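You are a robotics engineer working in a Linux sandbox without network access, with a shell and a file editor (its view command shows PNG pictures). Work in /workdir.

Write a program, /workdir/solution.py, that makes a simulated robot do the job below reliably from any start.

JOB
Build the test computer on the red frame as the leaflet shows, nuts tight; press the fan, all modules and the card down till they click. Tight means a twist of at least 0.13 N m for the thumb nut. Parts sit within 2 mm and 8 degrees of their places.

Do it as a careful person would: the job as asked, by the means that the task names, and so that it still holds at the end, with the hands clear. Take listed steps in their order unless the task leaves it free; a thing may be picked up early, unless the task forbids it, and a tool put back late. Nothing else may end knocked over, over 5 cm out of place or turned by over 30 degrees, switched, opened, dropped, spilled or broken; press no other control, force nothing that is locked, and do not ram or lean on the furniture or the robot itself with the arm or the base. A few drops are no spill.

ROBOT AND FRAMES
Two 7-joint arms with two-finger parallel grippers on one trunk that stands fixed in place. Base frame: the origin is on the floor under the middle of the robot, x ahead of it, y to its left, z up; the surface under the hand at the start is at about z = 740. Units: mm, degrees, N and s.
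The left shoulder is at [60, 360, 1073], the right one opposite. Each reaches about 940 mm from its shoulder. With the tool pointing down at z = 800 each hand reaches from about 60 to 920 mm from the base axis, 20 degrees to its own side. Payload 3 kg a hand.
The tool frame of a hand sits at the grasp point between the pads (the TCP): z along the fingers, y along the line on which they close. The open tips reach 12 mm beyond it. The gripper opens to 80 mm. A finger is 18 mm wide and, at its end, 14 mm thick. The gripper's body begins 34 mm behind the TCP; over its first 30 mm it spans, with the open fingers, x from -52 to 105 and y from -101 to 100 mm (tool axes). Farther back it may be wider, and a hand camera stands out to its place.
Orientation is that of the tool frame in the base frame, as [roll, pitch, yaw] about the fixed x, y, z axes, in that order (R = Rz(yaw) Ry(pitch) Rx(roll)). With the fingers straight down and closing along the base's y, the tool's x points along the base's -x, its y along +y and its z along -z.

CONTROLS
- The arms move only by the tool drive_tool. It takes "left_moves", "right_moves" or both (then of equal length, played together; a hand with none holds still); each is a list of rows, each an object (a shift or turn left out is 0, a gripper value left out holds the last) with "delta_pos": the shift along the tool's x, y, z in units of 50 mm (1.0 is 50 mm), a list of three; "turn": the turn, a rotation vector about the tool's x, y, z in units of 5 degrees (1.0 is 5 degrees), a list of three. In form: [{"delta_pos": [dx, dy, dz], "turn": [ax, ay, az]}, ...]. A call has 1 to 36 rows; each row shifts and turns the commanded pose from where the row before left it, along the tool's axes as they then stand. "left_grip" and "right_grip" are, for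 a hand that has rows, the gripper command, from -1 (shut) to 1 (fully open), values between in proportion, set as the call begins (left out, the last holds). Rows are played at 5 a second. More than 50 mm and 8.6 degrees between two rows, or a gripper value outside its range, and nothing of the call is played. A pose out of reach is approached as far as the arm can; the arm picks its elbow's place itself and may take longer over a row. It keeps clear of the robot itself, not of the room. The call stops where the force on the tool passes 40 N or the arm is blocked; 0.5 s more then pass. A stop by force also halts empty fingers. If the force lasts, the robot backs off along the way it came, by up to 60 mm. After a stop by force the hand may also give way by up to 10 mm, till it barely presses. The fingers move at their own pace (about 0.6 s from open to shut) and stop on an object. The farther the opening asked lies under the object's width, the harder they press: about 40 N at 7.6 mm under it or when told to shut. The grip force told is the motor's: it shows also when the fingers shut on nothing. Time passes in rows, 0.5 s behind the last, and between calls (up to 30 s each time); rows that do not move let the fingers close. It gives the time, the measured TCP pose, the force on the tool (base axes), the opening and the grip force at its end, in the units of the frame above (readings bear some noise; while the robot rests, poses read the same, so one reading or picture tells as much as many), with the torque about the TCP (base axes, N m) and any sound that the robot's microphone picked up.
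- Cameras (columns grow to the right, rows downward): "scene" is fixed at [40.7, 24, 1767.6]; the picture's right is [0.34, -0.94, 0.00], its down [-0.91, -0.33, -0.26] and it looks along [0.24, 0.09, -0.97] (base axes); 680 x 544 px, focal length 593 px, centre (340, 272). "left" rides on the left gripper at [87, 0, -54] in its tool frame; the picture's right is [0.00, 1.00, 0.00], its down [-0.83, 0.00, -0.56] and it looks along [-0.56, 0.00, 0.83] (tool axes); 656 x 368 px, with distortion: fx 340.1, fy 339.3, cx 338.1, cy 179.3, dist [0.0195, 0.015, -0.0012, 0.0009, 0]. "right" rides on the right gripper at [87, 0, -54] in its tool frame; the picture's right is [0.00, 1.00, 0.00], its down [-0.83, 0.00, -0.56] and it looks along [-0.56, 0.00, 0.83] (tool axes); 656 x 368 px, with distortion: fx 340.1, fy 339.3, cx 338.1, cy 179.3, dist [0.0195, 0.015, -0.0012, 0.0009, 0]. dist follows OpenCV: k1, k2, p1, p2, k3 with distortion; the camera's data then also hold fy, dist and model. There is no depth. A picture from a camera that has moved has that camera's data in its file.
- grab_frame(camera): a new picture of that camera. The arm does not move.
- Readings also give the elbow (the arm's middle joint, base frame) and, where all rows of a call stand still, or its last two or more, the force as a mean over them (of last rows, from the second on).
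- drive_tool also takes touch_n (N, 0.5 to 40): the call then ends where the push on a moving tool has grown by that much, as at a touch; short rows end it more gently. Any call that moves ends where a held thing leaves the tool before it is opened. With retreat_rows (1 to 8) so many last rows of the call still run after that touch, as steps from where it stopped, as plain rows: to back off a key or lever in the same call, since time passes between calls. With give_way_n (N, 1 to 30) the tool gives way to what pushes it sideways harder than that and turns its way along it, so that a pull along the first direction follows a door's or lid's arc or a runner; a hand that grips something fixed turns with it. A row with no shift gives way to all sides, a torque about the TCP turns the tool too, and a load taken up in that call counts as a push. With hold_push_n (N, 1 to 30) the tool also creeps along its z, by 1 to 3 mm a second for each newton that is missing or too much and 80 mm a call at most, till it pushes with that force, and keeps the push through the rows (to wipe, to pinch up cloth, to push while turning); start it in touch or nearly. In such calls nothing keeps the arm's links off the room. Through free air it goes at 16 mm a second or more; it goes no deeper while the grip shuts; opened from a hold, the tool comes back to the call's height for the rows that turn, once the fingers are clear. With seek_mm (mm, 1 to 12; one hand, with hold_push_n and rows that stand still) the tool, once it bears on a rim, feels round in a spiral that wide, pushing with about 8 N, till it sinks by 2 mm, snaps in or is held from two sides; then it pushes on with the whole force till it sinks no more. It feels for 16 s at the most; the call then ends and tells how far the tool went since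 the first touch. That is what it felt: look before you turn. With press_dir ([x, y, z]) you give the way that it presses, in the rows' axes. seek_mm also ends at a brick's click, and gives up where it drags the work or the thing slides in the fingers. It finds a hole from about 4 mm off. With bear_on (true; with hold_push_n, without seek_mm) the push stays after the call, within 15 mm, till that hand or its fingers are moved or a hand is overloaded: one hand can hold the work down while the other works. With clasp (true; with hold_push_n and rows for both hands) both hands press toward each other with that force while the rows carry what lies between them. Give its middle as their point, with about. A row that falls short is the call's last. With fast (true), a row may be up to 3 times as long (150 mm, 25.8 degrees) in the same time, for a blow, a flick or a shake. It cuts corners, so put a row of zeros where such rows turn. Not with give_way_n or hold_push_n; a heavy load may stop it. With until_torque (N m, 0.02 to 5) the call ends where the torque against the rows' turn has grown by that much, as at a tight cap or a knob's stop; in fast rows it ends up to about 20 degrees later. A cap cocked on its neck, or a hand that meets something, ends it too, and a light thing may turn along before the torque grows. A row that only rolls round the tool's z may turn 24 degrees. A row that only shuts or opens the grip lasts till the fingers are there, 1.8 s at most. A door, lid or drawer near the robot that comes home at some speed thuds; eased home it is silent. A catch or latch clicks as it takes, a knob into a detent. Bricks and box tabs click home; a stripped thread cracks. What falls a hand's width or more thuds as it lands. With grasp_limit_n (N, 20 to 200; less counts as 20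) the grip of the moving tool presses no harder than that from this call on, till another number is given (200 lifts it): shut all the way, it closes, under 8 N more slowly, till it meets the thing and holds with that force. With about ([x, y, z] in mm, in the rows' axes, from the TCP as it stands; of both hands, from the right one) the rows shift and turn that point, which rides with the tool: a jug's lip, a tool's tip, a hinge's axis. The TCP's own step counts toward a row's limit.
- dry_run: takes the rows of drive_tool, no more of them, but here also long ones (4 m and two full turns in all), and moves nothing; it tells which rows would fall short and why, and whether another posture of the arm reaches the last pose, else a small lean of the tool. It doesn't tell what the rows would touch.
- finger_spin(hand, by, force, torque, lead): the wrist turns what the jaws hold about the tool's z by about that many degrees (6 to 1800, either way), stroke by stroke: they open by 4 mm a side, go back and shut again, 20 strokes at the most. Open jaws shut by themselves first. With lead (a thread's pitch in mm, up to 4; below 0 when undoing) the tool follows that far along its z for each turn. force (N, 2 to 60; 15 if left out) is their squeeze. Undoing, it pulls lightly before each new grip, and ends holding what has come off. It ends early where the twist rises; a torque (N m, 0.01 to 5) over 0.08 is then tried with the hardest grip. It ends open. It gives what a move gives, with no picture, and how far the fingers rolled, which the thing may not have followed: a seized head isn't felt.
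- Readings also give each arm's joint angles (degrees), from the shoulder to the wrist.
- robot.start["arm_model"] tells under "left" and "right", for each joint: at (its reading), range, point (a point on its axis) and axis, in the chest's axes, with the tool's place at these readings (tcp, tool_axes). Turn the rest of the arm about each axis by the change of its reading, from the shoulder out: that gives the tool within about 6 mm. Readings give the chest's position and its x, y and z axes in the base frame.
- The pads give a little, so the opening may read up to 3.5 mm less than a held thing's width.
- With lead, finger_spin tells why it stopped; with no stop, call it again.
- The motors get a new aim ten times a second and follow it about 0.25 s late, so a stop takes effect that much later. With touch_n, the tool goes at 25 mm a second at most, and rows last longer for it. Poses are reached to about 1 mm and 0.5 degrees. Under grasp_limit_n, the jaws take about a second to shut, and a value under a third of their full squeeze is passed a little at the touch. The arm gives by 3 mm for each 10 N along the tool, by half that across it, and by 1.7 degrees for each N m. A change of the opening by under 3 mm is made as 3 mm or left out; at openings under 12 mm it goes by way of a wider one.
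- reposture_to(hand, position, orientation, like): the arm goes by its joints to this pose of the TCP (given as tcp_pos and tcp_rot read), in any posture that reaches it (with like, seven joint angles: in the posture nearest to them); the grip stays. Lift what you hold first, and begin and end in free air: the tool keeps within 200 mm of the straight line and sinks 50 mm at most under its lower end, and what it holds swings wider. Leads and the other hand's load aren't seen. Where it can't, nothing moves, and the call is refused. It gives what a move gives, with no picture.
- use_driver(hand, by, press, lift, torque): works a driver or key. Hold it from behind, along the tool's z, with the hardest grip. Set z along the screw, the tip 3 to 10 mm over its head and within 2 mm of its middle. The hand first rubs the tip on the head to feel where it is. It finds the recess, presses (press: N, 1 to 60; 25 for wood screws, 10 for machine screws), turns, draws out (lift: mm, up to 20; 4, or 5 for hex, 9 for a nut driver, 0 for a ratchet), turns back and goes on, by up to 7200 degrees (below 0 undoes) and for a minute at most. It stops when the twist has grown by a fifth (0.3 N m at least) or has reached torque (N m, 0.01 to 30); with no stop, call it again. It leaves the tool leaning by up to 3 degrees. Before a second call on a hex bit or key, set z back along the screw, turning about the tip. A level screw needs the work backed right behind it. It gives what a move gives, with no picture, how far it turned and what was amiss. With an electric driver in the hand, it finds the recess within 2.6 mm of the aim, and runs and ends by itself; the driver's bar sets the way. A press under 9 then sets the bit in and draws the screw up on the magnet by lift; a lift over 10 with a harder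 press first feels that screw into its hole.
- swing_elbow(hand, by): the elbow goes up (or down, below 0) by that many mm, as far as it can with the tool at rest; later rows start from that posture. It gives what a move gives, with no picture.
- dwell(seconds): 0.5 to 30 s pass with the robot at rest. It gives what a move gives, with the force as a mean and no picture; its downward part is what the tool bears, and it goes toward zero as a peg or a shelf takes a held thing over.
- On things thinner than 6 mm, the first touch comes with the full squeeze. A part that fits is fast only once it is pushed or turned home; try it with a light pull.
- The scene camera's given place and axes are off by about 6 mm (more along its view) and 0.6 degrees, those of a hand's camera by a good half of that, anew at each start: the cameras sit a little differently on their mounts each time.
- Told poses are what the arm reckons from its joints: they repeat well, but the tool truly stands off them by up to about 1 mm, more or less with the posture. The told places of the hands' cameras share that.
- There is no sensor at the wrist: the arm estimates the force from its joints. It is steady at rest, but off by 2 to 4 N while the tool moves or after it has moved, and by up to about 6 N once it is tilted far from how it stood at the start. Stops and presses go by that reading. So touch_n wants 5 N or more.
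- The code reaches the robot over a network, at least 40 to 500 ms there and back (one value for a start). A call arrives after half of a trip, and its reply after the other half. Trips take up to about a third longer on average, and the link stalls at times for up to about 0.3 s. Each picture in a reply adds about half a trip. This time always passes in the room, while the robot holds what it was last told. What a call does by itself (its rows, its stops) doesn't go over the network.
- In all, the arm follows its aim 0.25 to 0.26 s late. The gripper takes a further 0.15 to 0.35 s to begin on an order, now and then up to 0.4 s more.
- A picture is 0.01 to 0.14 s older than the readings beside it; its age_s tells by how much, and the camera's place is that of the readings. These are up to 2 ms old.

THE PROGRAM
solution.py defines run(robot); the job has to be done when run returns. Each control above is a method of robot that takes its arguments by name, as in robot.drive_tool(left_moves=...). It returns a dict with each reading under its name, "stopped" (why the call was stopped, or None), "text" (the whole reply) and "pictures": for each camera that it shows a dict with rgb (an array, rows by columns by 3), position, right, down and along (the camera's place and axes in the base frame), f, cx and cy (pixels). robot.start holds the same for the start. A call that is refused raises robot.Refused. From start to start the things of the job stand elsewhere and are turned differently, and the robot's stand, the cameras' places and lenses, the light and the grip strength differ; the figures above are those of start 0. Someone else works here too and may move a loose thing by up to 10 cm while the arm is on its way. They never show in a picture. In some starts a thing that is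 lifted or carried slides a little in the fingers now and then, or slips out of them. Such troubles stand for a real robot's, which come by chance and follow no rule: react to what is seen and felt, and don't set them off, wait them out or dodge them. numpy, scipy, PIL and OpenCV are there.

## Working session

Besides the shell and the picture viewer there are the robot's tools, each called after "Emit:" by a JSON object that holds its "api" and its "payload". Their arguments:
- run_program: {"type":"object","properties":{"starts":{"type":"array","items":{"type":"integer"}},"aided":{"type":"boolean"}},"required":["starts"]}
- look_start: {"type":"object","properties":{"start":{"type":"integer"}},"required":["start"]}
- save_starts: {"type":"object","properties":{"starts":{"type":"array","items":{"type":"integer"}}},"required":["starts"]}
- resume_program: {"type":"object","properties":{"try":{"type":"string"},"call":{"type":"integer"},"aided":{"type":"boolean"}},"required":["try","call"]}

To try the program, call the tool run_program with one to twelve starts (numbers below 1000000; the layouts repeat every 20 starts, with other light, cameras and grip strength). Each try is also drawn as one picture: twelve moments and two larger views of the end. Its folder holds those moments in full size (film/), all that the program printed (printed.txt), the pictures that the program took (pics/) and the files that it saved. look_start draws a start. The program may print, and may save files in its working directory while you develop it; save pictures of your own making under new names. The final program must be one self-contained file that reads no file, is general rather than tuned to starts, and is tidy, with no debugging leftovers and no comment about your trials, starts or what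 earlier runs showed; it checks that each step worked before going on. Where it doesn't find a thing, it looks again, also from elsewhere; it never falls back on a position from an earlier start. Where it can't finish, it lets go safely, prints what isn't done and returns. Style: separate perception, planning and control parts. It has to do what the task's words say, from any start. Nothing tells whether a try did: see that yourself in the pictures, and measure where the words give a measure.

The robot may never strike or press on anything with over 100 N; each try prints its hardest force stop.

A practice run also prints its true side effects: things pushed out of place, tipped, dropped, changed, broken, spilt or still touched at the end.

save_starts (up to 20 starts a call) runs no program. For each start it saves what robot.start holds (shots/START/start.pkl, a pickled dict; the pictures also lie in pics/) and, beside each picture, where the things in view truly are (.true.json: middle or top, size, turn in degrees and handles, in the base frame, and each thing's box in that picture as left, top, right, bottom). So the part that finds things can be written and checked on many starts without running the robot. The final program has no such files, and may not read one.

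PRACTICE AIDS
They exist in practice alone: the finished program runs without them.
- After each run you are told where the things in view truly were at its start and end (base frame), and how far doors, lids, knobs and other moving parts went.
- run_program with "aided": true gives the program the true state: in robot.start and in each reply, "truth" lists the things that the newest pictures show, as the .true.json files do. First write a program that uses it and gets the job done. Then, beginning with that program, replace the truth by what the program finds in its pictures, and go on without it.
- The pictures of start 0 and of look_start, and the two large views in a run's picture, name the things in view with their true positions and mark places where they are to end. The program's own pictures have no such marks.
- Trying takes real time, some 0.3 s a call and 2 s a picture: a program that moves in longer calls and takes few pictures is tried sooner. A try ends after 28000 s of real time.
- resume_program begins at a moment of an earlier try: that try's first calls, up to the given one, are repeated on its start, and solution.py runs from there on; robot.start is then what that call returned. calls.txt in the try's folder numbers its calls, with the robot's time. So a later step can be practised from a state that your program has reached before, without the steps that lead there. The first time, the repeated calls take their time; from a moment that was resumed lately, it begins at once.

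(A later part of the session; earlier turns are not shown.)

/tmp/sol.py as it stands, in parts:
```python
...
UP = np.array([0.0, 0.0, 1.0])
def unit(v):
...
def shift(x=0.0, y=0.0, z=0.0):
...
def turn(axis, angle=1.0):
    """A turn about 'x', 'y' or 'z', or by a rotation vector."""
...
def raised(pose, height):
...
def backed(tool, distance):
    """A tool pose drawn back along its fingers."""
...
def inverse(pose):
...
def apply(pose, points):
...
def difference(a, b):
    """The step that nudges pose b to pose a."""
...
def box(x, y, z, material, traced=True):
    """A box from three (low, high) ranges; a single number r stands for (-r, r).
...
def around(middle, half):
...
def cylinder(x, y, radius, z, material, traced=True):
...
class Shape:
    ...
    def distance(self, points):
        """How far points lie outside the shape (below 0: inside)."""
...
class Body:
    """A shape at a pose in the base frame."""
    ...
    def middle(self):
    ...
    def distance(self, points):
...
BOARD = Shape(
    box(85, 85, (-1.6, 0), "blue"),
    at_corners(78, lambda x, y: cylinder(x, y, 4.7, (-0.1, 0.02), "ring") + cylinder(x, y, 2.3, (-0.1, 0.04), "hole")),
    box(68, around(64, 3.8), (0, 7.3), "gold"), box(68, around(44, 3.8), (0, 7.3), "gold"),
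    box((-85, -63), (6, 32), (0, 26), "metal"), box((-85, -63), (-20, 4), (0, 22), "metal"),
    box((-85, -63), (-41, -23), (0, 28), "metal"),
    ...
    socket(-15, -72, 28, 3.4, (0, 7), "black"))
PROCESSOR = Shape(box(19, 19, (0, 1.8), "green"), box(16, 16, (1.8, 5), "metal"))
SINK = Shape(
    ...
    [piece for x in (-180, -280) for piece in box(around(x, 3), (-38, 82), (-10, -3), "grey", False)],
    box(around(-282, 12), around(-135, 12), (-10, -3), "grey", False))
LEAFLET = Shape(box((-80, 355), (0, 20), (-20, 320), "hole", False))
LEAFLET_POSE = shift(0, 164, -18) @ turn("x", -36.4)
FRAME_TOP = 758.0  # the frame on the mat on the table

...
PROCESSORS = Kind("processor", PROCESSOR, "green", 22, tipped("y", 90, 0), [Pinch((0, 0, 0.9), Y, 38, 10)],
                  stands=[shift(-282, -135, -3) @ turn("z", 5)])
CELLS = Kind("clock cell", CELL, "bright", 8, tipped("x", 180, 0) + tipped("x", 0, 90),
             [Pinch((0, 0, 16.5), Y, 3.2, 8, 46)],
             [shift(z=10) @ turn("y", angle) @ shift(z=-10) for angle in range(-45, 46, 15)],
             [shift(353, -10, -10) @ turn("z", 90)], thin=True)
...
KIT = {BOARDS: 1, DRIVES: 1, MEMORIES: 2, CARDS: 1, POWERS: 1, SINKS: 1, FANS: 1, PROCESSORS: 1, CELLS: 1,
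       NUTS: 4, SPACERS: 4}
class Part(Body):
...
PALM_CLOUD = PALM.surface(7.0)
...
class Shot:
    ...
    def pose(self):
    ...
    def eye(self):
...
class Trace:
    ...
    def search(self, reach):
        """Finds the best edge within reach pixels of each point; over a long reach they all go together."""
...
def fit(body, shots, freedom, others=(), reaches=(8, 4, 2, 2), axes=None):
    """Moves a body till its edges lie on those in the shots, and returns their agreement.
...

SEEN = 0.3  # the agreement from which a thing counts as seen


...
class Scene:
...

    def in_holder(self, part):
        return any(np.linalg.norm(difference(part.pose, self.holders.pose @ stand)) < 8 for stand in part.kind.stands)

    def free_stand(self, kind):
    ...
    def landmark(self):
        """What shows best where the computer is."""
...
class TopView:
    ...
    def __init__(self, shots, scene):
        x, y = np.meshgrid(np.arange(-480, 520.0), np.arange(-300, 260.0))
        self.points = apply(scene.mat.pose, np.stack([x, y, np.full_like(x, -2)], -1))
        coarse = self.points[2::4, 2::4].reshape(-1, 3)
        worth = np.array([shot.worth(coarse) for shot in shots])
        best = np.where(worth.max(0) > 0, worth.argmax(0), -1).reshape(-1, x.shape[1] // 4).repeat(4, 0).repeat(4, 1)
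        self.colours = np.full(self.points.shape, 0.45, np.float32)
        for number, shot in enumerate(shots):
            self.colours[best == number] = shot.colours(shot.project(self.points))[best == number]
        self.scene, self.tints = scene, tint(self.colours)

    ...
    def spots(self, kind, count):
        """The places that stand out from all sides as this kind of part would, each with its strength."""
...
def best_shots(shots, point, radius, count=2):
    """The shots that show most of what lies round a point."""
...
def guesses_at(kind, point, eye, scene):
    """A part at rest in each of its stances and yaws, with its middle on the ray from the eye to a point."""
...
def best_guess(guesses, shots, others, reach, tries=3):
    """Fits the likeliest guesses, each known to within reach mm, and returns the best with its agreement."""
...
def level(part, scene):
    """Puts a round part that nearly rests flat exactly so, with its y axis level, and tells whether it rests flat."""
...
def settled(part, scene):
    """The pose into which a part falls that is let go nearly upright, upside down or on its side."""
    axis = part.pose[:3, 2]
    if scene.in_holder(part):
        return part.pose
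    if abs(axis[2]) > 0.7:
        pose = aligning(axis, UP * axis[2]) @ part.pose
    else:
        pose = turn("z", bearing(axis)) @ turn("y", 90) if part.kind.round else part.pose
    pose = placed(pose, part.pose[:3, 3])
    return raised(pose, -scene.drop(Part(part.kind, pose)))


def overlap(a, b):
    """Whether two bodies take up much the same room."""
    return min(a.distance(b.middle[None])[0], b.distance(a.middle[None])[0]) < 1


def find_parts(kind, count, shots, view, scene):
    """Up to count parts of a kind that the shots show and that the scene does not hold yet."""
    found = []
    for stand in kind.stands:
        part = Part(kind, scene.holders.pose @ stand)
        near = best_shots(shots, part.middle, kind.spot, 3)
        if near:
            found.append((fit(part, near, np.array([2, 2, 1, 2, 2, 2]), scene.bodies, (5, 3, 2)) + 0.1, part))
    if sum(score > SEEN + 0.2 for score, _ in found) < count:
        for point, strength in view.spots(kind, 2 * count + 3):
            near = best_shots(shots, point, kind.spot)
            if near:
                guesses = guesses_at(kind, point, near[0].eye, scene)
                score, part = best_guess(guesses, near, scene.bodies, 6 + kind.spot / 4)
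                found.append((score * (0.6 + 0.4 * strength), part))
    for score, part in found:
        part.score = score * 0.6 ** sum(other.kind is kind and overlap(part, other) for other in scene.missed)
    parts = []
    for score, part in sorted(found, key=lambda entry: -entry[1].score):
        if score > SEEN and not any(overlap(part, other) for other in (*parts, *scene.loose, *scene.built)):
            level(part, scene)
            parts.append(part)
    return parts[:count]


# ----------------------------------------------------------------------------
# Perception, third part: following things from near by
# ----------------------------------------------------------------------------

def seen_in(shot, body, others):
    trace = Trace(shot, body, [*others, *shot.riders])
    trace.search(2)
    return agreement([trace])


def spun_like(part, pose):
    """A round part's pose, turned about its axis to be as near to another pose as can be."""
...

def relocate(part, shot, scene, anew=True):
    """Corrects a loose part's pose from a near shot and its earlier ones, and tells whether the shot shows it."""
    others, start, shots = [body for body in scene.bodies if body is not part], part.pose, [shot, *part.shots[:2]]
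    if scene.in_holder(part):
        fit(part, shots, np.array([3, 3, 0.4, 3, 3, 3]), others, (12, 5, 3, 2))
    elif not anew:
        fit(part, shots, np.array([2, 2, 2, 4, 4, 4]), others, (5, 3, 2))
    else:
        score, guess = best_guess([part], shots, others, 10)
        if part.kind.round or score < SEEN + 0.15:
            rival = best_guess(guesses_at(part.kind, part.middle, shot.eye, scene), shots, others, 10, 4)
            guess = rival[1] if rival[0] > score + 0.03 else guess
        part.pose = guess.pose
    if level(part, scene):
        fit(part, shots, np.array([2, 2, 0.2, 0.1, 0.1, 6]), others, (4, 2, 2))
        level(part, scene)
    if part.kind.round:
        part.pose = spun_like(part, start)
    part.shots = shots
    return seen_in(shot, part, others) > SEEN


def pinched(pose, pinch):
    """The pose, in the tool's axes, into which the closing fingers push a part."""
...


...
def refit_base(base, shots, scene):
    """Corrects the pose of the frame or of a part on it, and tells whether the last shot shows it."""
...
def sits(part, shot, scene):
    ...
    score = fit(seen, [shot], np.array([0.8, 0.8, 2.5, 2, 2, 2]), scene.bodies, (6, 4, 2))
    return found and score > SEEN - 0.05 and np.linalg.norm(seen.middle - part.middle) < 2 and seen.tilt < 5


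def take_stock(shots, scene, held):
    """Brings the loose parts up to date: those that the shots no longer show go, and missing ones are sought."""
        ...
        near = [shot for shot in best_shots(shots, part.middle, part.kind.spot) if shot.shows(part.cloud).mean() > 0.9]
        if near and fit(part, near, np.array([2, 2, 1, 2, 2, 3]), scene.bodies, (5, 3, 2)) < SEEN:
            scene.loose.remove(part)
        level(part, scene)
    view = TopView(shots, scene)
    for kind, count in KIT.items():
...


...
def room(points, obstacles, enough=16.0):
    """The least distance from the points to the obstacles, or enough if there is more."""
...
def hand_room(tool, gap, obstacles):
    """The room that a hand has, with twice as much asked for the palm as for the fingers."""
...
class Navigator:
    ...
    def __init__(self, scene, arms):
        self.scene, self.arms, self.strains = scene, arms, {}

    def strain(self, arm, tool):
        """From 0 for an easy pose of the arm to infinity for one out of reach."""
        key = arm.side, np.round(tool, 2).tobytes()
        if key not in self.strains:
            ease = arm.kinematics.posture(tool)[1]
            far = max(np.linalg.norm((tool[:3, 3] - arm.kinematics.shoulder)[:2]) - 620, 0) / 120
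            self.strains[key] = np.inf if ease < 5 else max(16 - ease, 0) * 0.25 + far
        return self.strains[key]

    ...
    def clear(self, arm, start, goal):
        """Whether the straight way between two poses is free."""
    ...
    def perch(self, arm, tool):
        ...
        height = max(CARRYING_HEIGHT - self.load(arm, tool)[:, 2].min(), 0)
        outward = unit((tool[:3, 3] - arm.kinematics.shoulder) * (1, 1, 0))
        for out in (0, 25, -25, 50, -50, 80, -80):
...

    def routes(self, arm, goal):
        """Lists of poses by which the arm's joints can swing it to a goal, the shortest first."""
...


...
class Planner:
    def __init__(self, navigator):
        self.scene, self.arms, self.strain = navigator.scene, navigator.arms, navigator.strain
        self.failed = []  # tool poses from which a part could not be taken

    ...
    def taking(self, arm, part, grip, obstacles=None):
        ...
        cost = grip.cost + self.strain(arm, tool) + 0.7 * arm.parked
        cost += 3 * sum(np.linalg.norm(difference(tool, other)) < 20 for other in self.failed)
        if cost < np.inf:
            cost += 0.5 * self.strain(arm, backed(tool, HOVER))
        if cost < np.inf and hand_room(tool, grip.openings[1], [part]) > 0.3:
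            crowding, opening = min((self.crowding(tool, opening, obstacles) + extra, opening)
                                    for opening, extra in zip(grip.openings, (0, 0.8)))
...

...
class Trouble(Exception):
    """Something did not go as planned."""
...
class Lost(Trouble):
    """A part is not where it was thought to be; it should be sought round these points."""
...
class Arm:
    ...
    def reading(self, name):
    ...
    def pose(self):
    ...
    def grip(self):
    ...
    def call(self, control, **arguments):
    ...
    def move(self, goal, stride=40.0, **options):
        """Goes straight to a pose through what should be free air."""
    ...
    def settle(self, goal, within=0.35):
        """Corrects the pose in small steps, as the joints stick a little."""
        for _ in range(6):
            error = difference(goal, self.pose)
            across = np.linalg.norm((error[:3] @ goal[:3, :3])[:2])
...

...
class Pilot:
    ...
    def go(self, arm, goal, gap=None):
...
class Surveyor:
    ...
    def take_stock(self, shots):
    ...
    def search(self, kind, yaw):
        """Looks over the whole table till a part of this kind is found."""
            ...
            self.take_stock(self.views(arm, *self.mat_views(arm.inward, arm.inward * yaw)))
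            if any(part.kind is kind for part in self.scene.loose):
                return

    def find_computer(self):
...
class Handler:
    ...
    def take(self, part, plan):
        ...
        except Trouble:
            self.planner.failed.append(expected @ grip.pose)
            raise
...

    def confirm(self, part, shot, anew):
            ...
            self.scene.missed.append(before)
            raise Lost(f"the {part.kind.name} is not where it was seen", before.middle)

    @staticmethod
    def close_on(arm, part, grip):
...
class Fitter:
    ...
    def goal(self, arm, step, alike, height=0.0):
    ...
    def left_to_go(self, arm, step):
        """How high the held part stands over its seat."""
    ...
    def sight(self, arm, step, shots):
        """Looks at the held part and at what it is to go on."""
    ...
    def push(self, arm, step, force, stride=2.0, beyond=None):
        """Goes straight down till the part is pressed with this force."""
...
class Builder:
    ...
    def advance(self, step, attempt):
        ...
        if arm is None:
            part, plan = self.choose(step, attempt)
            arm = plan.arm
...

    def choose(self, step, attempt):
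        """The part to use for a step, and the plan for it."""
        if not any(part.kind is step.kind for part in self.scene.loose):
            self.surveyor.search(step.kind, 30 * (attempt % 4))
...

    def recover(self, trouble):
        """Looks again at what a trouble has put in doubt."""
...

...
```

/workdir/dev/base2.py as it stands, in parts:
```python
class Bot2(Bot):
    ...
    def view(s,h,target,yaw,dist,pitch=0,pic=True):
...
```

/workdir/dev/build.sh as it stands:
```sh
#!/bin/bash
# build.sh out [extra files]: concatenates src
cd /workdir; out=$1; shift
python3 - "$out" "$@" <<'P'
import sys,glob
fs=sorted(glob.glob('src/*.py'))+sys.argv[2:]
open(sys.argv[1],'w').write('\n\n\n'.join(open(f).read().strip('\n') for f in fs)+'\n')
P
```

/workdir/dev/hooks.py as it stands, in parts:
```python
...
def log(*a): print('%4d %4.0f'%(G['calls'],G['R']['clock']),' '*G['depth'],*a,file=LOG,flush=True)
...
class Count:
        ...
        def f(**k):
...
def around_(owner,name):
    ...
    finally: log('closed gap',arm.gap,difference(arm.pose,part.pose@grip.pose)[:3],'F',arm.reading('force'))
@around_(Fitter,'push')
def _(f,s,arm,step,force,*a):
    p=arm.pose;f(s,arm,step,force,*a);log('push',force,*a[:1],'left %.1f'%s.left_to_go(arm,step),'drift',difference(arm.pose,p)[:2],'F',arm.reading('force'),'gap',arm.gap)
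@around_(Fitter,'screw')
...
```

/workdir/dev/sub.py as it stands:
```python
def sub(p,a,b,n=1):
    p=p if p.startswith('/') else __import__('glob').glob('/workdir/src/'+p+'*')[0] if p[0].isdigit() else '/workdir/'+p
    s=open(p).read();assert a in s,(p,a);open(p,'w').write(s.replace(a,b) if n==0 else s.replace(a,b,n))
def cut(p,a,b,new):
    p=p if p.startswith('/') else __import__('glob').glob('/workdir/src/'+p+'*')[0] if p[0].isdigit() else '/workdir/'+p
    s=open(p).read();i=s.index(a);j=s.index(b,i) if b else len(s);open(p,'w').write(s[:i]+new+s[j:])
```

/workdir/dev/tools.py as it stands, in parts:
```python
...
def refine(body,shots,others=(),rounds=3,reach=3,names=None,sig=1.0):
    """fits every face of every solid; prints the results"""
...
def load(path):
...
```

```bash
cd /workdir && cat runs/023_start37/printed.txt
```

```text
R->Lbase 760 0 0 [249. 300. 760.]  meet the robot's body short 7.0
R->Lbase 760 90 0 [249. 300. 760.]  meet the robot's body short 4.0
R->Lbase 760 0 25 [207. 300. 760.]  meet the robot's body short 3.0
R->Lbase 760 90 25 [214. 300. 760.]  meet the robot's body short 6.0
R->Lbase 820 0 0 [221. 300. 820.]  meet the robot's body short 5.0
R->Lbase 820 90 0 [228. 300. 820.]  meet the robot's body short 6.0
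R->Lbase 820 0 25 [172. 300. 820.] uld meet the other arm short 5.0
R->Lbase 820 90 25 [200. 300. 820.]  meet the robot's body short 5.0
R->Lbase 900 0 0 [228. 300. 900.] uld meet the other arm short 7.0
R->Lbase 900 90 0 [228. 300. 900.] uld meet the other arm short 7.0
R->Lbase 900 0 25 [144. 300. 900.] uld meet the other arm short 6.0
R->Lbase 900 90 25 [207. 300. 900.] uld meet the other arm short 7.0
R->mast 760 0 free
R->mast 760 90 free
R->mast 760 180 free
R->mast 900 0 free
R->mast 900 90 free
R->mast 900 180 free
L->own 760 0 30 [207. 360. 760.]  meet the robot's body short 4.0
L->own 760 90 30 [221. 360. 760.] (1 is at the shoulder) short 5.0
L->own 760 -170 30 [193. 360. 760.] (1 is at the shoulder) short 4.0
L->own 760 0 15 [235. 360. 760.]  meet the robot's body short 4.0
L->own 900 0 30 [193. 360. 900.]  meet the robot's body short 5.0
L->own 900 90 30 [193. 360. 900.]  meet the robot's body short 3.0
L->own 900 -170 30 [200. 360. 900.]  meet the robot's body short 10.0
L->own 900 0 15 [249. 360. 900.] (1 is at the shoulder) short 6.0
```

```bash
cd /workdir; cat > /tmp/a.py <<'E'
from tools import *
S=[]
for c in (566,570):
    part,shot,sc=load('021_start37/seat%04d'%c);sc.built.append(part);refit_base(sc.landmark,[shot],sc);sc.built.remove(part)
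    shot.told=inverse(sc.landmark.pose)@shot.told;shot.riders=[];S.append(shot);P=inverse(sc.landmark.pose)@part.pose
p=Part(PROCESSORS,P);fit(p,S,np.array([1,1,0.01,.01,.01,2]),[Body(BOARD,np.eye(4))]);print(p.pose[:3,3])
refine(p,S,[Body(BOARD,np.eye(4))],reach=3)
E
dev/py /tmp/a.py
```

```text
[-10.21  -5.67   2.4 ]
  0 green (-19.0?,19.1)  (-18.9,18.9)  (0.0?,1.3?)
  1 metal (-15.6,15.8)  (-15.8,15.7)  (2.4?,4.7?)
```

```bash
cd /workdir && cat > /tmp/ed.py <<'E'
from sub import *
sub('25','box(19, 19, (0, 1.8), "green"), box(16, 16, (1.8, 5), "metal")','box(18.9, 18.9, (0, 1.6), "green"), box(15.7, 15.7, (1.6, 4.7), "metal")')
sub('25','''    box(around(-282, 12), around(-135, 12), (-10, -3), "grey", False))
LEAFLET = Shape(box((-80, 355), (0, 20), (-20, 320), "hole", False))
LEAFLET_POSE = shift(0, 164, -18) @ turn("x", -36.4)
''','''    box(around(-282, 12), around(-135, 12), (-10, -3), "grey", False), cylinder(367, 110, 6, (-10, -7), "metal", False))
FRAME_TOP = 758.0  # the frame on the mat on the table

# The room behind the mat in which the leaflet leans, and that round an arm's column and shoulder.
LEAFLET = Shape(box((-310, 400), (0, 400), (-20, 340), "hole", False))
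LEAFLET_POSE = shift(0, 152, -18) @ turn("x", -36.4)
COLUMN = Shape(*[cylinder(0, 0, radius, z, "white") for radius, z in ((104, (-350, -225)), (88, (-225, -75)), (130, 75))])
''')
sub('25','''(130, 75))])
FRAME_TOP = 758.0  # the frame on the mat on the table''','(130, 75))])')
# finding
sub('35','np.arange(-480, 520.0), np.arange(-300, 260.0)','np.arange(-520, 460.0), np.arange(-252, 220.0)')
sub('35','''    def in_holder(self, part):
        return any(np.linalg.norm(difference(part.pose, self.holders.pose @ stand)) < 8 for stand in part.kind.stands)
''','''    def stand_of(self, part):
        """The pose among the holders in which a part stands, if it does."""
        return next((stand for stand in part.kind.stands
                     if np.linalg.norm(difference(part.pose, self.holders.pose @ stand)) < 9), None)
''')
sub('35','if scene.in_holder(part):','if scene.stand_of(part) is not None:')
cut('35','def overlap(',None,'''def overlap(a, b):
    """Whether two bodies take up much the same room."""
    return min(a.distance(b.middle[None])[0], b.distance(a.middle[None])[0]) < 1


def evidence(part, shots, others):
    """How well the shots show a part, each by itself, as they may disagree by a millimetre or two."""
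    return np.mean([fit(Part(part.kind, part.pose), [shot], np.array([2, 2, 0.5, 2, 2, 3]), others, (6, 3, 2))
                    for shot in shots])


def accounted_for(part, known):
    """Whether what looks like a part is one that is known already, or something on top of its like."""
    return any(overlap(part, other) or other.kind is part.kind and
               np.linalg.norm((part.middle - other.middle)[:2]) < min(part.shape.radius, 11) + 2 for other in known)


def find_parts(kind, count, shots, view, scene):
    """Up to count parts of a kind that the shots show and that the scene does not hold yet."""
    found, known = [], [*scene.loose, *scene.built]
    for stand in kind.stands:
        part = Part(kind, scene.holders.pose @ stand)
        near = best_shots(shots, part.middle, kind.spot, 3)
        if near and not accounted_for(part, known):
            fit(part, near, np.array([2, 2, 1, 2, 2, 2]), scene.bodies, (5, 3, 2))
            part.score = evidence(part, near, scene.bodies) + 0.1
            found.append(part)
    if sum(part.score > SEEN + 0.25 for part in found) < count:
        for point, strength in view.spots(kind, 2 * count + 3):
            near = best_shots(shots, point, kind.spot)
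            if near:
                part = best_guess(guesses_at(kind, point, near[0].eye, scene), near, scene.bodies, 6 + kind.spot / 4)[1]
                part.score = evidence(part, near, scene.bodies) * (0.7 + 0.3 * strength)
                found.append(part)
    for part in found:
        part.score *= 0.75 ** sum(other.kind is kind and overlap(part, other) for other in scene.missed)
    parts = []
    for part in sorted(found, key=lambda part: -part.score):
        if part.score > SEEN and not accounted_for(part, known + parts):
            level(part, scene)
            parts.append(part)
    return parts[:count]
''')
sub('35','SEEN = 0.3  # the agreement from which a thing counts as seen','SEEN = 0.3  # the agreement from which a thing counts as seen\nSURE = 0.5  # and that from which no better match is sought')
cut('38','def relocate(','def pinched','''def refit_holders(shot, scene):
    """Corrects the pose of the holders, which show better than the thin parts in them, and so that of these."""
    standing = [(part, scene.stand_of(part)) for part in scene.loose if part.kind.thin]
    fit(scene.holders, [shot], np.array([3, 3, 0.4, 0.05, 0.05, 0.3]), scene.bodies, (14, 6, 3, 2))
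    for part, stand in standing:
        if stand is not None:
            part.pose = scene.holders.pose @ stand


def relocate(part, shot, scene, anew=True):
    """Corrects a loose part's pose from a near shot and its earlier ones, and tells whether the shot shows it."""
    others, start, shots = [body for body in scene.bodies if body is not part], part.pose, [shot, *part.shots[:2]]
    if scene.stand_of(part) is not None and part.kind.thin:
        refit_holders(shot, scene)
        play = 0.3 if part.kind is CELLS else 1.5
        fit(part, [shot], np.array([play, play, 0.2, 1.5, 1.5, 1.5]), others, (5, 3, 2))
    elif scene.stand_of(part) is not None:
        fit(part, shots, np.array([3, 3, 0.4, 0.3, 0.3, 3]), others, (12, 5, 3, 2))
    elif not anew:
        fit(part, shots, np.array([2, 2, 2, 4, 4, 4]), others, (5, 3, 2))
    else:
        score, guess = best_guess([part], shots, others, 10)
        if part.kind.round or score < SURE:
            rival = best_guess(guesses_at(part.kind, part.middle, shot.eye, scene), shots, others, 10, 4)
            guess = rival[1] if rival[0] > score + 0.03 else guess
        part.pose = guess.pose
    if level(part, scene):
        fit(part, shots, np.array([2, 2, 0.2, 0.1, 0.1, 6]), others, (4, 2, 2))
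        level(part, scene)
    if part.kind.round:
        part.pose = spun_like(part, start)
    part.shots = shots
    return seen_in(shot, part, others) > (SEEN if anew and part.score < SURE else SEEN / 2)


''')
sub('38','''    return found and score > SEEN - 0.05 and np.linalg.norm(seen.middle - part.middle) < 2 and seen.tilt < 5''','''    off = seen.middle - part.middle
    return found and score > SEEN - 0.05 and np.linalg.norm(off[:2]) < 1.8 and -3.5 < off[2] < 2 and seen.tilt < 5''')
sub('38','''        if near and fit(part, near, np.array([2, 2, 1, 2, 2, 3]), scene.bodies, (5, 3, 2)) < SEEN:
            scene.loose.remove(part)
        level(part, scene)
''','''        others = [body for body in scene.bodies if body is not part]
        if near and (part.score < SURE or evidence(part, near, others) < SEEN):
            scene.loose.remove(part)
''')
# planning
sub('55','''        self.scene, self.arms, self.strains = scene, arms, {}
''','''        self.scene, self.arms, self.strains = scene, arms, {}
        self.columns = [Body(COLUMN, shift(*arm.kinematics.shoulder)) for arm in arms]

    def cramped(self, arm, tool):
        """Whether the hand would come too near an arm's column, or the wrist too near the other shoulder."""
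        wrist = backed(tool, 200)[:3, 3]
        return (any(np.linalg.norm(wrist - other.kinematics.shoulder) < 250 for other in self.arms if other is not arm)
                or room(apply(tool, PALM_CLOUD), self.columns, 1) < 0)
''')
sub('55','np.inf if ease < 5 else max','np.inf if ease < 5 or self.cramped(arm, tool) else max')
cut('55','''        outward = unit(''','    def routes','''        ways = [unit((tool[:3, 3] - other.kinematics.shoulder) * (1, 1, 0)) for other in self.arms]
        for out, way in itertools.product((0, 25, -25, 50, -50, 80, -80), ways):
            perch = shift(*out * way + height * UP) @ tool
            if self.strain(arm, perch) < np.inf and (out == 0 or self.clear(arm, tool, perch)):
                return perch
        return raised(tool, height)

''')
sub('56','''self.failed = []  # tool poses from which a part could not be taken''','''self.failed = []  # arms and tool poses with which a part could not be taken''')
sub('56','''        cost += 3 * sum(np.linalg.norm(difference(tool, other)) < 20 for other in self.failed)
''','''        for other, pose in self.failed:
            step = difference(tool, pose)
            cost += (np.linalg.norm(step[:3]) < 20) * (1.5 * (other is arm) + 2 * (np.linalg.norm(step[3:]) < 20))
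''')
sub('56','''        if cost < np.inf and hand_room(tool, grip.openings[1], [part]) > 0.3:
''','''        if (cost < np.inf and hand_room(tool, grip.openings[1], [part]) > 0.3
                and hand_room(tool, grip.pinch.width, obstacles) > 0.3):
''')
sub('70','self.planner.failed.append(expected @ grip.pose)','self.planner.failed.append((arm, expected @ grip.pose))')
cut('60','''        for _ in range(6):
            error = difference(goal, self.pose)''','            large =','''        lever = np.radians(self.held.shape.radius if self.held else 10)
        for _ in range(8):
            error = difference(goal, self.pose)
            across = np.hypot(np.linalg.norm(error[:2]), lever * error[5])
            if across < within and abs(error[2]) < 1.0 and np.linalg.norm(error[3:]) < 0.6:
                return
''')
cut('80','''        if not any(part.kind is step.kind for part in self.scene.loose):''','    def recover','''        doubt, part, plan = self.best_option(step)
        if plan is None or part.score < SURE:
            self.surveyor.search(step.kind, 30 * (attempt % 4))
            doubt, part, plan = self.best_option(step)
        if plan is None:
            raise Trouble(f"no {step.kind.name} is in sight and within reach")
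        return part, plan

    def best_option(self, step):
        seat, best = self.scene.seat(step)[:3, 3], (np.inf, None, None)
        parts = [part for part in self.scene.loose if part.kind is step.kind]
        for part in sorted(parts, key=lambda part: np.linalg.norm(part.middle - seat) + 500 * (part.tilt > 20)):
            plan = self.planner.plan(part, step)
            best = min(best, (plan.cost + 20 * (part.score < SURE), part, plan), key=lambda entry: entry[0])
            if best[0] < 4:
                break
        return best[1:]

''')
sub('80','doubt, part, plan = self','part, plan = self',0)
sub('65','''            if any(part.kind is kind for part in self.scene.loose):
                return
''','''            known = [part for part in (*self.scene.loose, *self.scene.built) if part.kind is kind and part.score > SURE]
            if len(known) == KIT[kind]:
                return
''')
sub('70','''            raise Lost(f"the {part.kind.name} is not where it was seen", before.middle)
''','''            raise Lost(f"the {part.kind.name} is not where it was seen", before.middle)
        part.score = max(part.score, SURE + 0.01)
''')
# hooks
sub('dev/hooks.py',"""    p=arm.pose;f(s,arm,step,force,*a);log('push',force,*a[:1],'left %.1f'%s.left_to_go(arm,step),'drift',difference(arm.pose,p)[:2],""","""    p=arm.pose;f(s,arm,step,force,*a);log('push',force,*a[:1],'left %.1f'%s.left_to_go(arm,step),'from',off(s,arm,step,p),'to',off(s,arm,step,arm.pose),""")
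sub('dev/hooks.py',"@around_(Fitter,'push')","""def off(s,arm,step,p):
    q=p@arm.held.pose;m=step.kind.shape.bounds.mean(0)*(1,1,0);d=min((difference(q@shift(*m),s.scene.seat(step)@a@shift(*m)) for a in step.kind.alike),key=lambda d:np.linalg.norm(d[3:]))
    return '(%.1f %.1f|%.1f %.1f %.2f)'%tuple(d[[0,1,3,4,5]])
@around_(Fitter,'push')""")
E
dev/py /tmp/ed.py; cat > /tmp/a.py <<'E'
from tools import *
from multiprocessing import Pool
def job(r):
    shots,sc,held=load(r+'/stock0020');sc.leaflet=Body(LEAFLET,sc.frame.pose@LEAFLET_POSE);t=time.time();take_stock(shots,sc,held)
    return r+' %ds '%(time.time()-t)+' '.join('%s(%d,%d t%d s%d)'%(p.kind.name[-4:],*p.middle[:2],p.tilt,p.score*100) for p in sc.loose)
for r in Pool(2).imap(job,('021_start39','021_start26','021_start20','021_start37')): print(r)
E
dev/py /tmp/a.py; dev/py dev/t_find.py
```

```text
021_start39 34s oard(497,201 t0 s77) rive(513,-332 t0 s73) dule(509,-230 t0 s96) dule(509,-276 t0 s84) card(285,-416 t80 s66) dule(321,-288 t4 s56) sink(315,183 t1 s73) ssor(339,259 t3 s71) cell(465,-375 t0 s50)  nut(269,52 t0 s86)  nut(320,81 t0 s82)  nut(352,-13 t0 s77)  nut(316,-10 t0 s54) acer(408,-224 t0 s61) acer(395,311 t0 s61) acer(272,-20 t0 s56) acer(335,-48 t0 s55)
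021_start26 24s oard(548,252 t0 s75) rive(564,-282 t0 s72) dule(560,-180 t0 s92) dule(560,-226 t0 s87) card(468,-311 t90 s60) dule(373,-237 t1 s65) sink(354,84 t0 s64) fan(637,-346 t14 s81) ssor(390,310 t2 s58) cell(515,-325 t0 s64)  nut(352,-135 t0 s78)  nut(380,168 t0 s76)  nut(322,-293 t89 s74)  nut(323,-48 t0 s63) acer(448,383 t0 s71) acer(401,-111 t0 s70) acer(321,216 t0 s66) acer(421,152 t0 s66)
021_start20 23s oard(442,468 t5 s73) rive(464,-131 t0 s69) dule(460,-29 t0 s91) dule(459,-75 t0 s84) card(366,-140 t88 s58) dule(273,-88 t1 s58) sink(280,353 t0 s68) fan(350,-207 t13 s80) ssor(290,459 t0 s59) cell(415,-174 t0 s65)  nut(242,474 t0 s81)  nut(225,-4 t0 s76)  nut(304,78 t0 s74)  nut(241,-154 t0 s71) acer(276,190 t0 s67) acer(229,197 t0 s65) acer(331,3 t0 s65) acer(220,426 t0 s63)
021_start37 31s oard(449,301 t0 s75) rive(467,-231 t0 s64) dule(461,-129 t0 s91) dule(462,-175 t0 s83) card(203,-205 t80 s57) dule(273,-187 t0 s63) sink(264,260 t2 s64) ssor(291,359 t1 s65) cell(415,-273 t0 s63)  nut(223,-7 t0 s80)  nut(264,83 t0 s73)  nut(320,-124 t0 s70)  nut(561,-155 t0 s68) acer(543,10 t0 s73) acer(327,-214 t0 s69) acer(355,411 t0 s63) acer(336,229 t0 s59)
0 23s oard 80 | rive 90 | dule 95 85 | card 63 | dule 66 | sink 63 | fan 86 | ssor 85 | cell 67 |  nut 85 84 83 82 | acer 74 74 72 66
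1 31s oard 70 | rive 75 | dule 96 96 | card 68 | dule 59 | sink 57 | fan 33!423 | ssor 83 | cell 71 |  nut 81 80 80 72/t45:90 | acer 68 68 64 63
2 28s oard  MISS | rive 85 | dule 95 92 | card 68 | dule 66 | sink 59 | fan 84 | ssor 75 | cell 68 |  nut 75 75 70 58/t45:90 | acer 71 68 62 58
3 26s oard 73 | rive 87 | dule 92 90 | card 48 | dule 58 | sink 51/t3:11 | fan 85 | ssor 65 | cell 67 |  nut 84 83 81 78 | acer 76 75 74 58
4 28s oard  MISS | rive 75 | dule 94 91 | card 71 | dule 60 | sink 49/t3:10 | fan 85 | ssor 84 | cell 62 |  nut 84 77 76 68 | acer 72 70 68 66
5 28s oard 72 | rive 84 | dule 92 87 | card  MISS | dule 67 | sink 64!4 | fan 78 | ssor 70 | cell 66 |  nut 86 83 83 79 | acer 72!4 70/t10:0 60!322 57
6 23s oard 73 | rive 77 | dule 93 92 | card 56 | dule 63 | sink 57 | fan 83 | ssor 79 | cell 67 |  nut 83 77 54/t45:90 34/t89:0 | acer 68 66 65 65
7 29s oard 74 | rive 93 | dule 93 92 | card 60 | dule 66 | sink 69 | fan 88 | ssor 75 | cell 66 |  nut 83 71 56 52 | acer 71 71 70 56
8 21s oard 70 | rive 78 | dule 90 89 | card 61 | dule 56 | sink 59 | fan 64 | ssor 72 | cell 63 |  nut 72 72 69 62 | acer 67 65 62 54
9 21s oard  MISS | rive 75 | dule 91 90 | card 67 | dule 57 | sink 62 | fan 31!551 | ssor 71 | cell 74 |  nut 79 75 67 64 | acer 60 58 57 56
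10 21s oard 76 | rive 89 | dule 94 92 | card 72 | dule 65 | sink 61 | fan 40!186 | ssor 76 | cell 62 |  nut 76 76 76 75 | acer 74 68 65 63
11 23s oard 71 | rive 87 | dule 88 84 | card 63 | dule 58 | sink 62 | fan 73 | ssor 86 | cell 66 |  nut 82 81 68 61 | acer 67 65 59 41!274
12 23s oard 75 | rive 86 | dule 95 94 | card 57 | dule 69 | sink 71 | fan 48!553 | ssor 80 | cell 46 |  nut 87 83 83 78 | acer 75 71 66 42!200
13 18s oard 74 | rive 85 | dule 92 90 | card 67 | dule 57 | sink 62 | fan 55!585 | ssor 71 | cell 57 |  nut 79 77 65 MISS | acer 64 62 58 45!453
14 21s oard 79 | rive 76 | dule 91 88 | card 68 | dule 64 | sink 67 | fan 82 | ssor 74 | cell 61 |  nut 87 85 72 59!6 | acer 67 66 55 55
16 20s oard 74 | rive 85 | dule 93 90 | card 80 | dule 62 | sink 66 | fan 88 | ssor 72 | cell 66 |  nut 69 56/t39:90 54/t45:90 49 | acer 66 65 56 48
```

```bash
cd /workdir && cat > /tmp/x1.py <<'E'
@around_(Fitter,'enter')
def _(f,s,arm,step,alike):
    s.pilot.go(arm,s.goal(arm,step,alike,step.mouth+45));s.sight(arm,step,[])
    arm.move(s.goal(arm,step,alike,step.mouth+5),stride=20);s.sight(arm,step,[])
    for d in ((0,0,0),(0,1.2,0),(0,-1.2,0),(1.2,0,0),(-1.2,0,0),(0,0,0.4),(0,0,-0.4),(0,2.5,0)):
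        log('--',d);goal=s.goal(arm,step,alike,step.mouth+3);c=s.scene.seat(step)[:3,3]
        arm.settle(shift(d[0],d[1])@shift(*c)@turn('z',d[2])@shift(*-c)@goal);s.push(arm,step,10)
        if s.left_to_go(arm,step)>5:
            r=arm.call('drive_tool',**{arm.side+'_moves':[{}]*3},hold_push_n=10,seek_mm=3,press_dir=(-UP@arm.pose[:3,:3]).tolist())
            log('seek left %.1f'%s.left_to_go(arm,step),off(s,arm,step,arm.pose),arm.reading('force'),r['text'].split('\n')[0][:400])
        arm.move(raised(arm.pose,step.mouth+4-s.left_to_go(arm,step)),stride=4)
    s.sight(arm,step,[]);arm.settle(s.goal(arm,step,alike,step.mouth+3));s.push(arm,step,10)
E
dev/mk SCREW=0 LAST=4 RESUME=runs/021_start37/state04.pk EXTRA=/tmp/x1.py
```

```text
(no output)
```

Emit:
{"api": "resume_program", "payload": {"try": "021_start37", "call": 180, "aided": true}}

```text
start 37: the program ran to its end; ended at 2789 s after 1256 calls; force stops 9, the hardest at 40 N; side effects: none; picture: runs/024_start37/film.png
truly, at the start (base frame, mm): nylon spacer middle [355.0, 412.0, 746.0], turned 43.0 degrees; nylon spacer middle [336.0, 230.0, 754.0], turned 112.0 degrees; nylon spacer middle [327.0, -215.0, 754.0], turned 41.0 degrees; nylon spacer middle [542.0, 11.0, 754.0], turned 146.0 degrees; blue main board middle [449.0, 302.0, 770.0], turned -90.0 degrees; processor middle [291.0, 360.0, 757.0], turned -85.0 degrees; alloy heat sink middle [264.0, 260.0, 763.0], turned -81.0 degrees; test drive middle [466.0, -232.0, 783.0], turned -90.0 degrees; clock cell middle [416.0, -275.0, 758.0], turned 0.0 degrees; thumb nut middle [223.0, -9.0, 747.0], turned -118.0 degrees; thumb nut middle [320.0, -126.0, 755.0], turned -23.0 degrees; thumb nut middle [560.0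, -156.0, 747.0], turned 178.0 degrees; thumb nut middle [263.0, 84.0, 755.0], turned -151.0 degrees; cooler fan middle [275.0, -316.0, 753.0], turned 144.0 degrees; green memory module middle [461.0, -130.0, 764.0], turned 0.0 degrees; green memory module middle [461.0, -176.0, 764.0], turned 0.0 degrees
truly, at the end (base frame, mm): nylon spacer middle [328.0, 15.0, 764.0], turned 22.0 degrees; nylon spacer middle [317.0, 171.0, 764.0], turned 46.0 degrees; nylon spacer middle [474.0, 181.0, 764.0], turned 157.0 degrees; blue main board middle [411.0, 91.0, 784.0], turned -88.0 degrees; processor middle [291.0, 361.0, 757.0], turned -85.0 degrees; alloy heat sink middle [264.0, 261.0, 763.0], turned -81.0 degrees; test drive middle [465.0, -231.0, 783.0], turned -90.0 degrees; clock cell middle [415.0, -274.0, 758.0], turned 0.0 degrees; thumb nut middle [223.0, -9.0, 747.0], turned -118.0 degrees; thumb nut middle [319.0, -125.0, 755.0], turned -23.0 degrees; thumb nut middle [560.0, -156.0, 747.0], turned 178.0 degrees; thumb nut middle [262.0, 85.0, 755.0], turned -151.0 degrees; cooler fan middle [274.0, -315.0, 753.0], turned 145.0 degrees; green memory module middle [460.0, -129.0, 764.0], turned 0.0 degrees; green memory module middle [460.0, -176.0, 764.0], turned 0.0 degrees; power module middle [272.0, -187.0, 768.0], turned -90.0 degrees
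Stopped: the board does not sit in its seat. Not put in: board, thumb nut, thumb nut, thumb nut, thumb nut, processor, clock cell, heat sink, fan, memory module, memory module, drive, card, power module.
```

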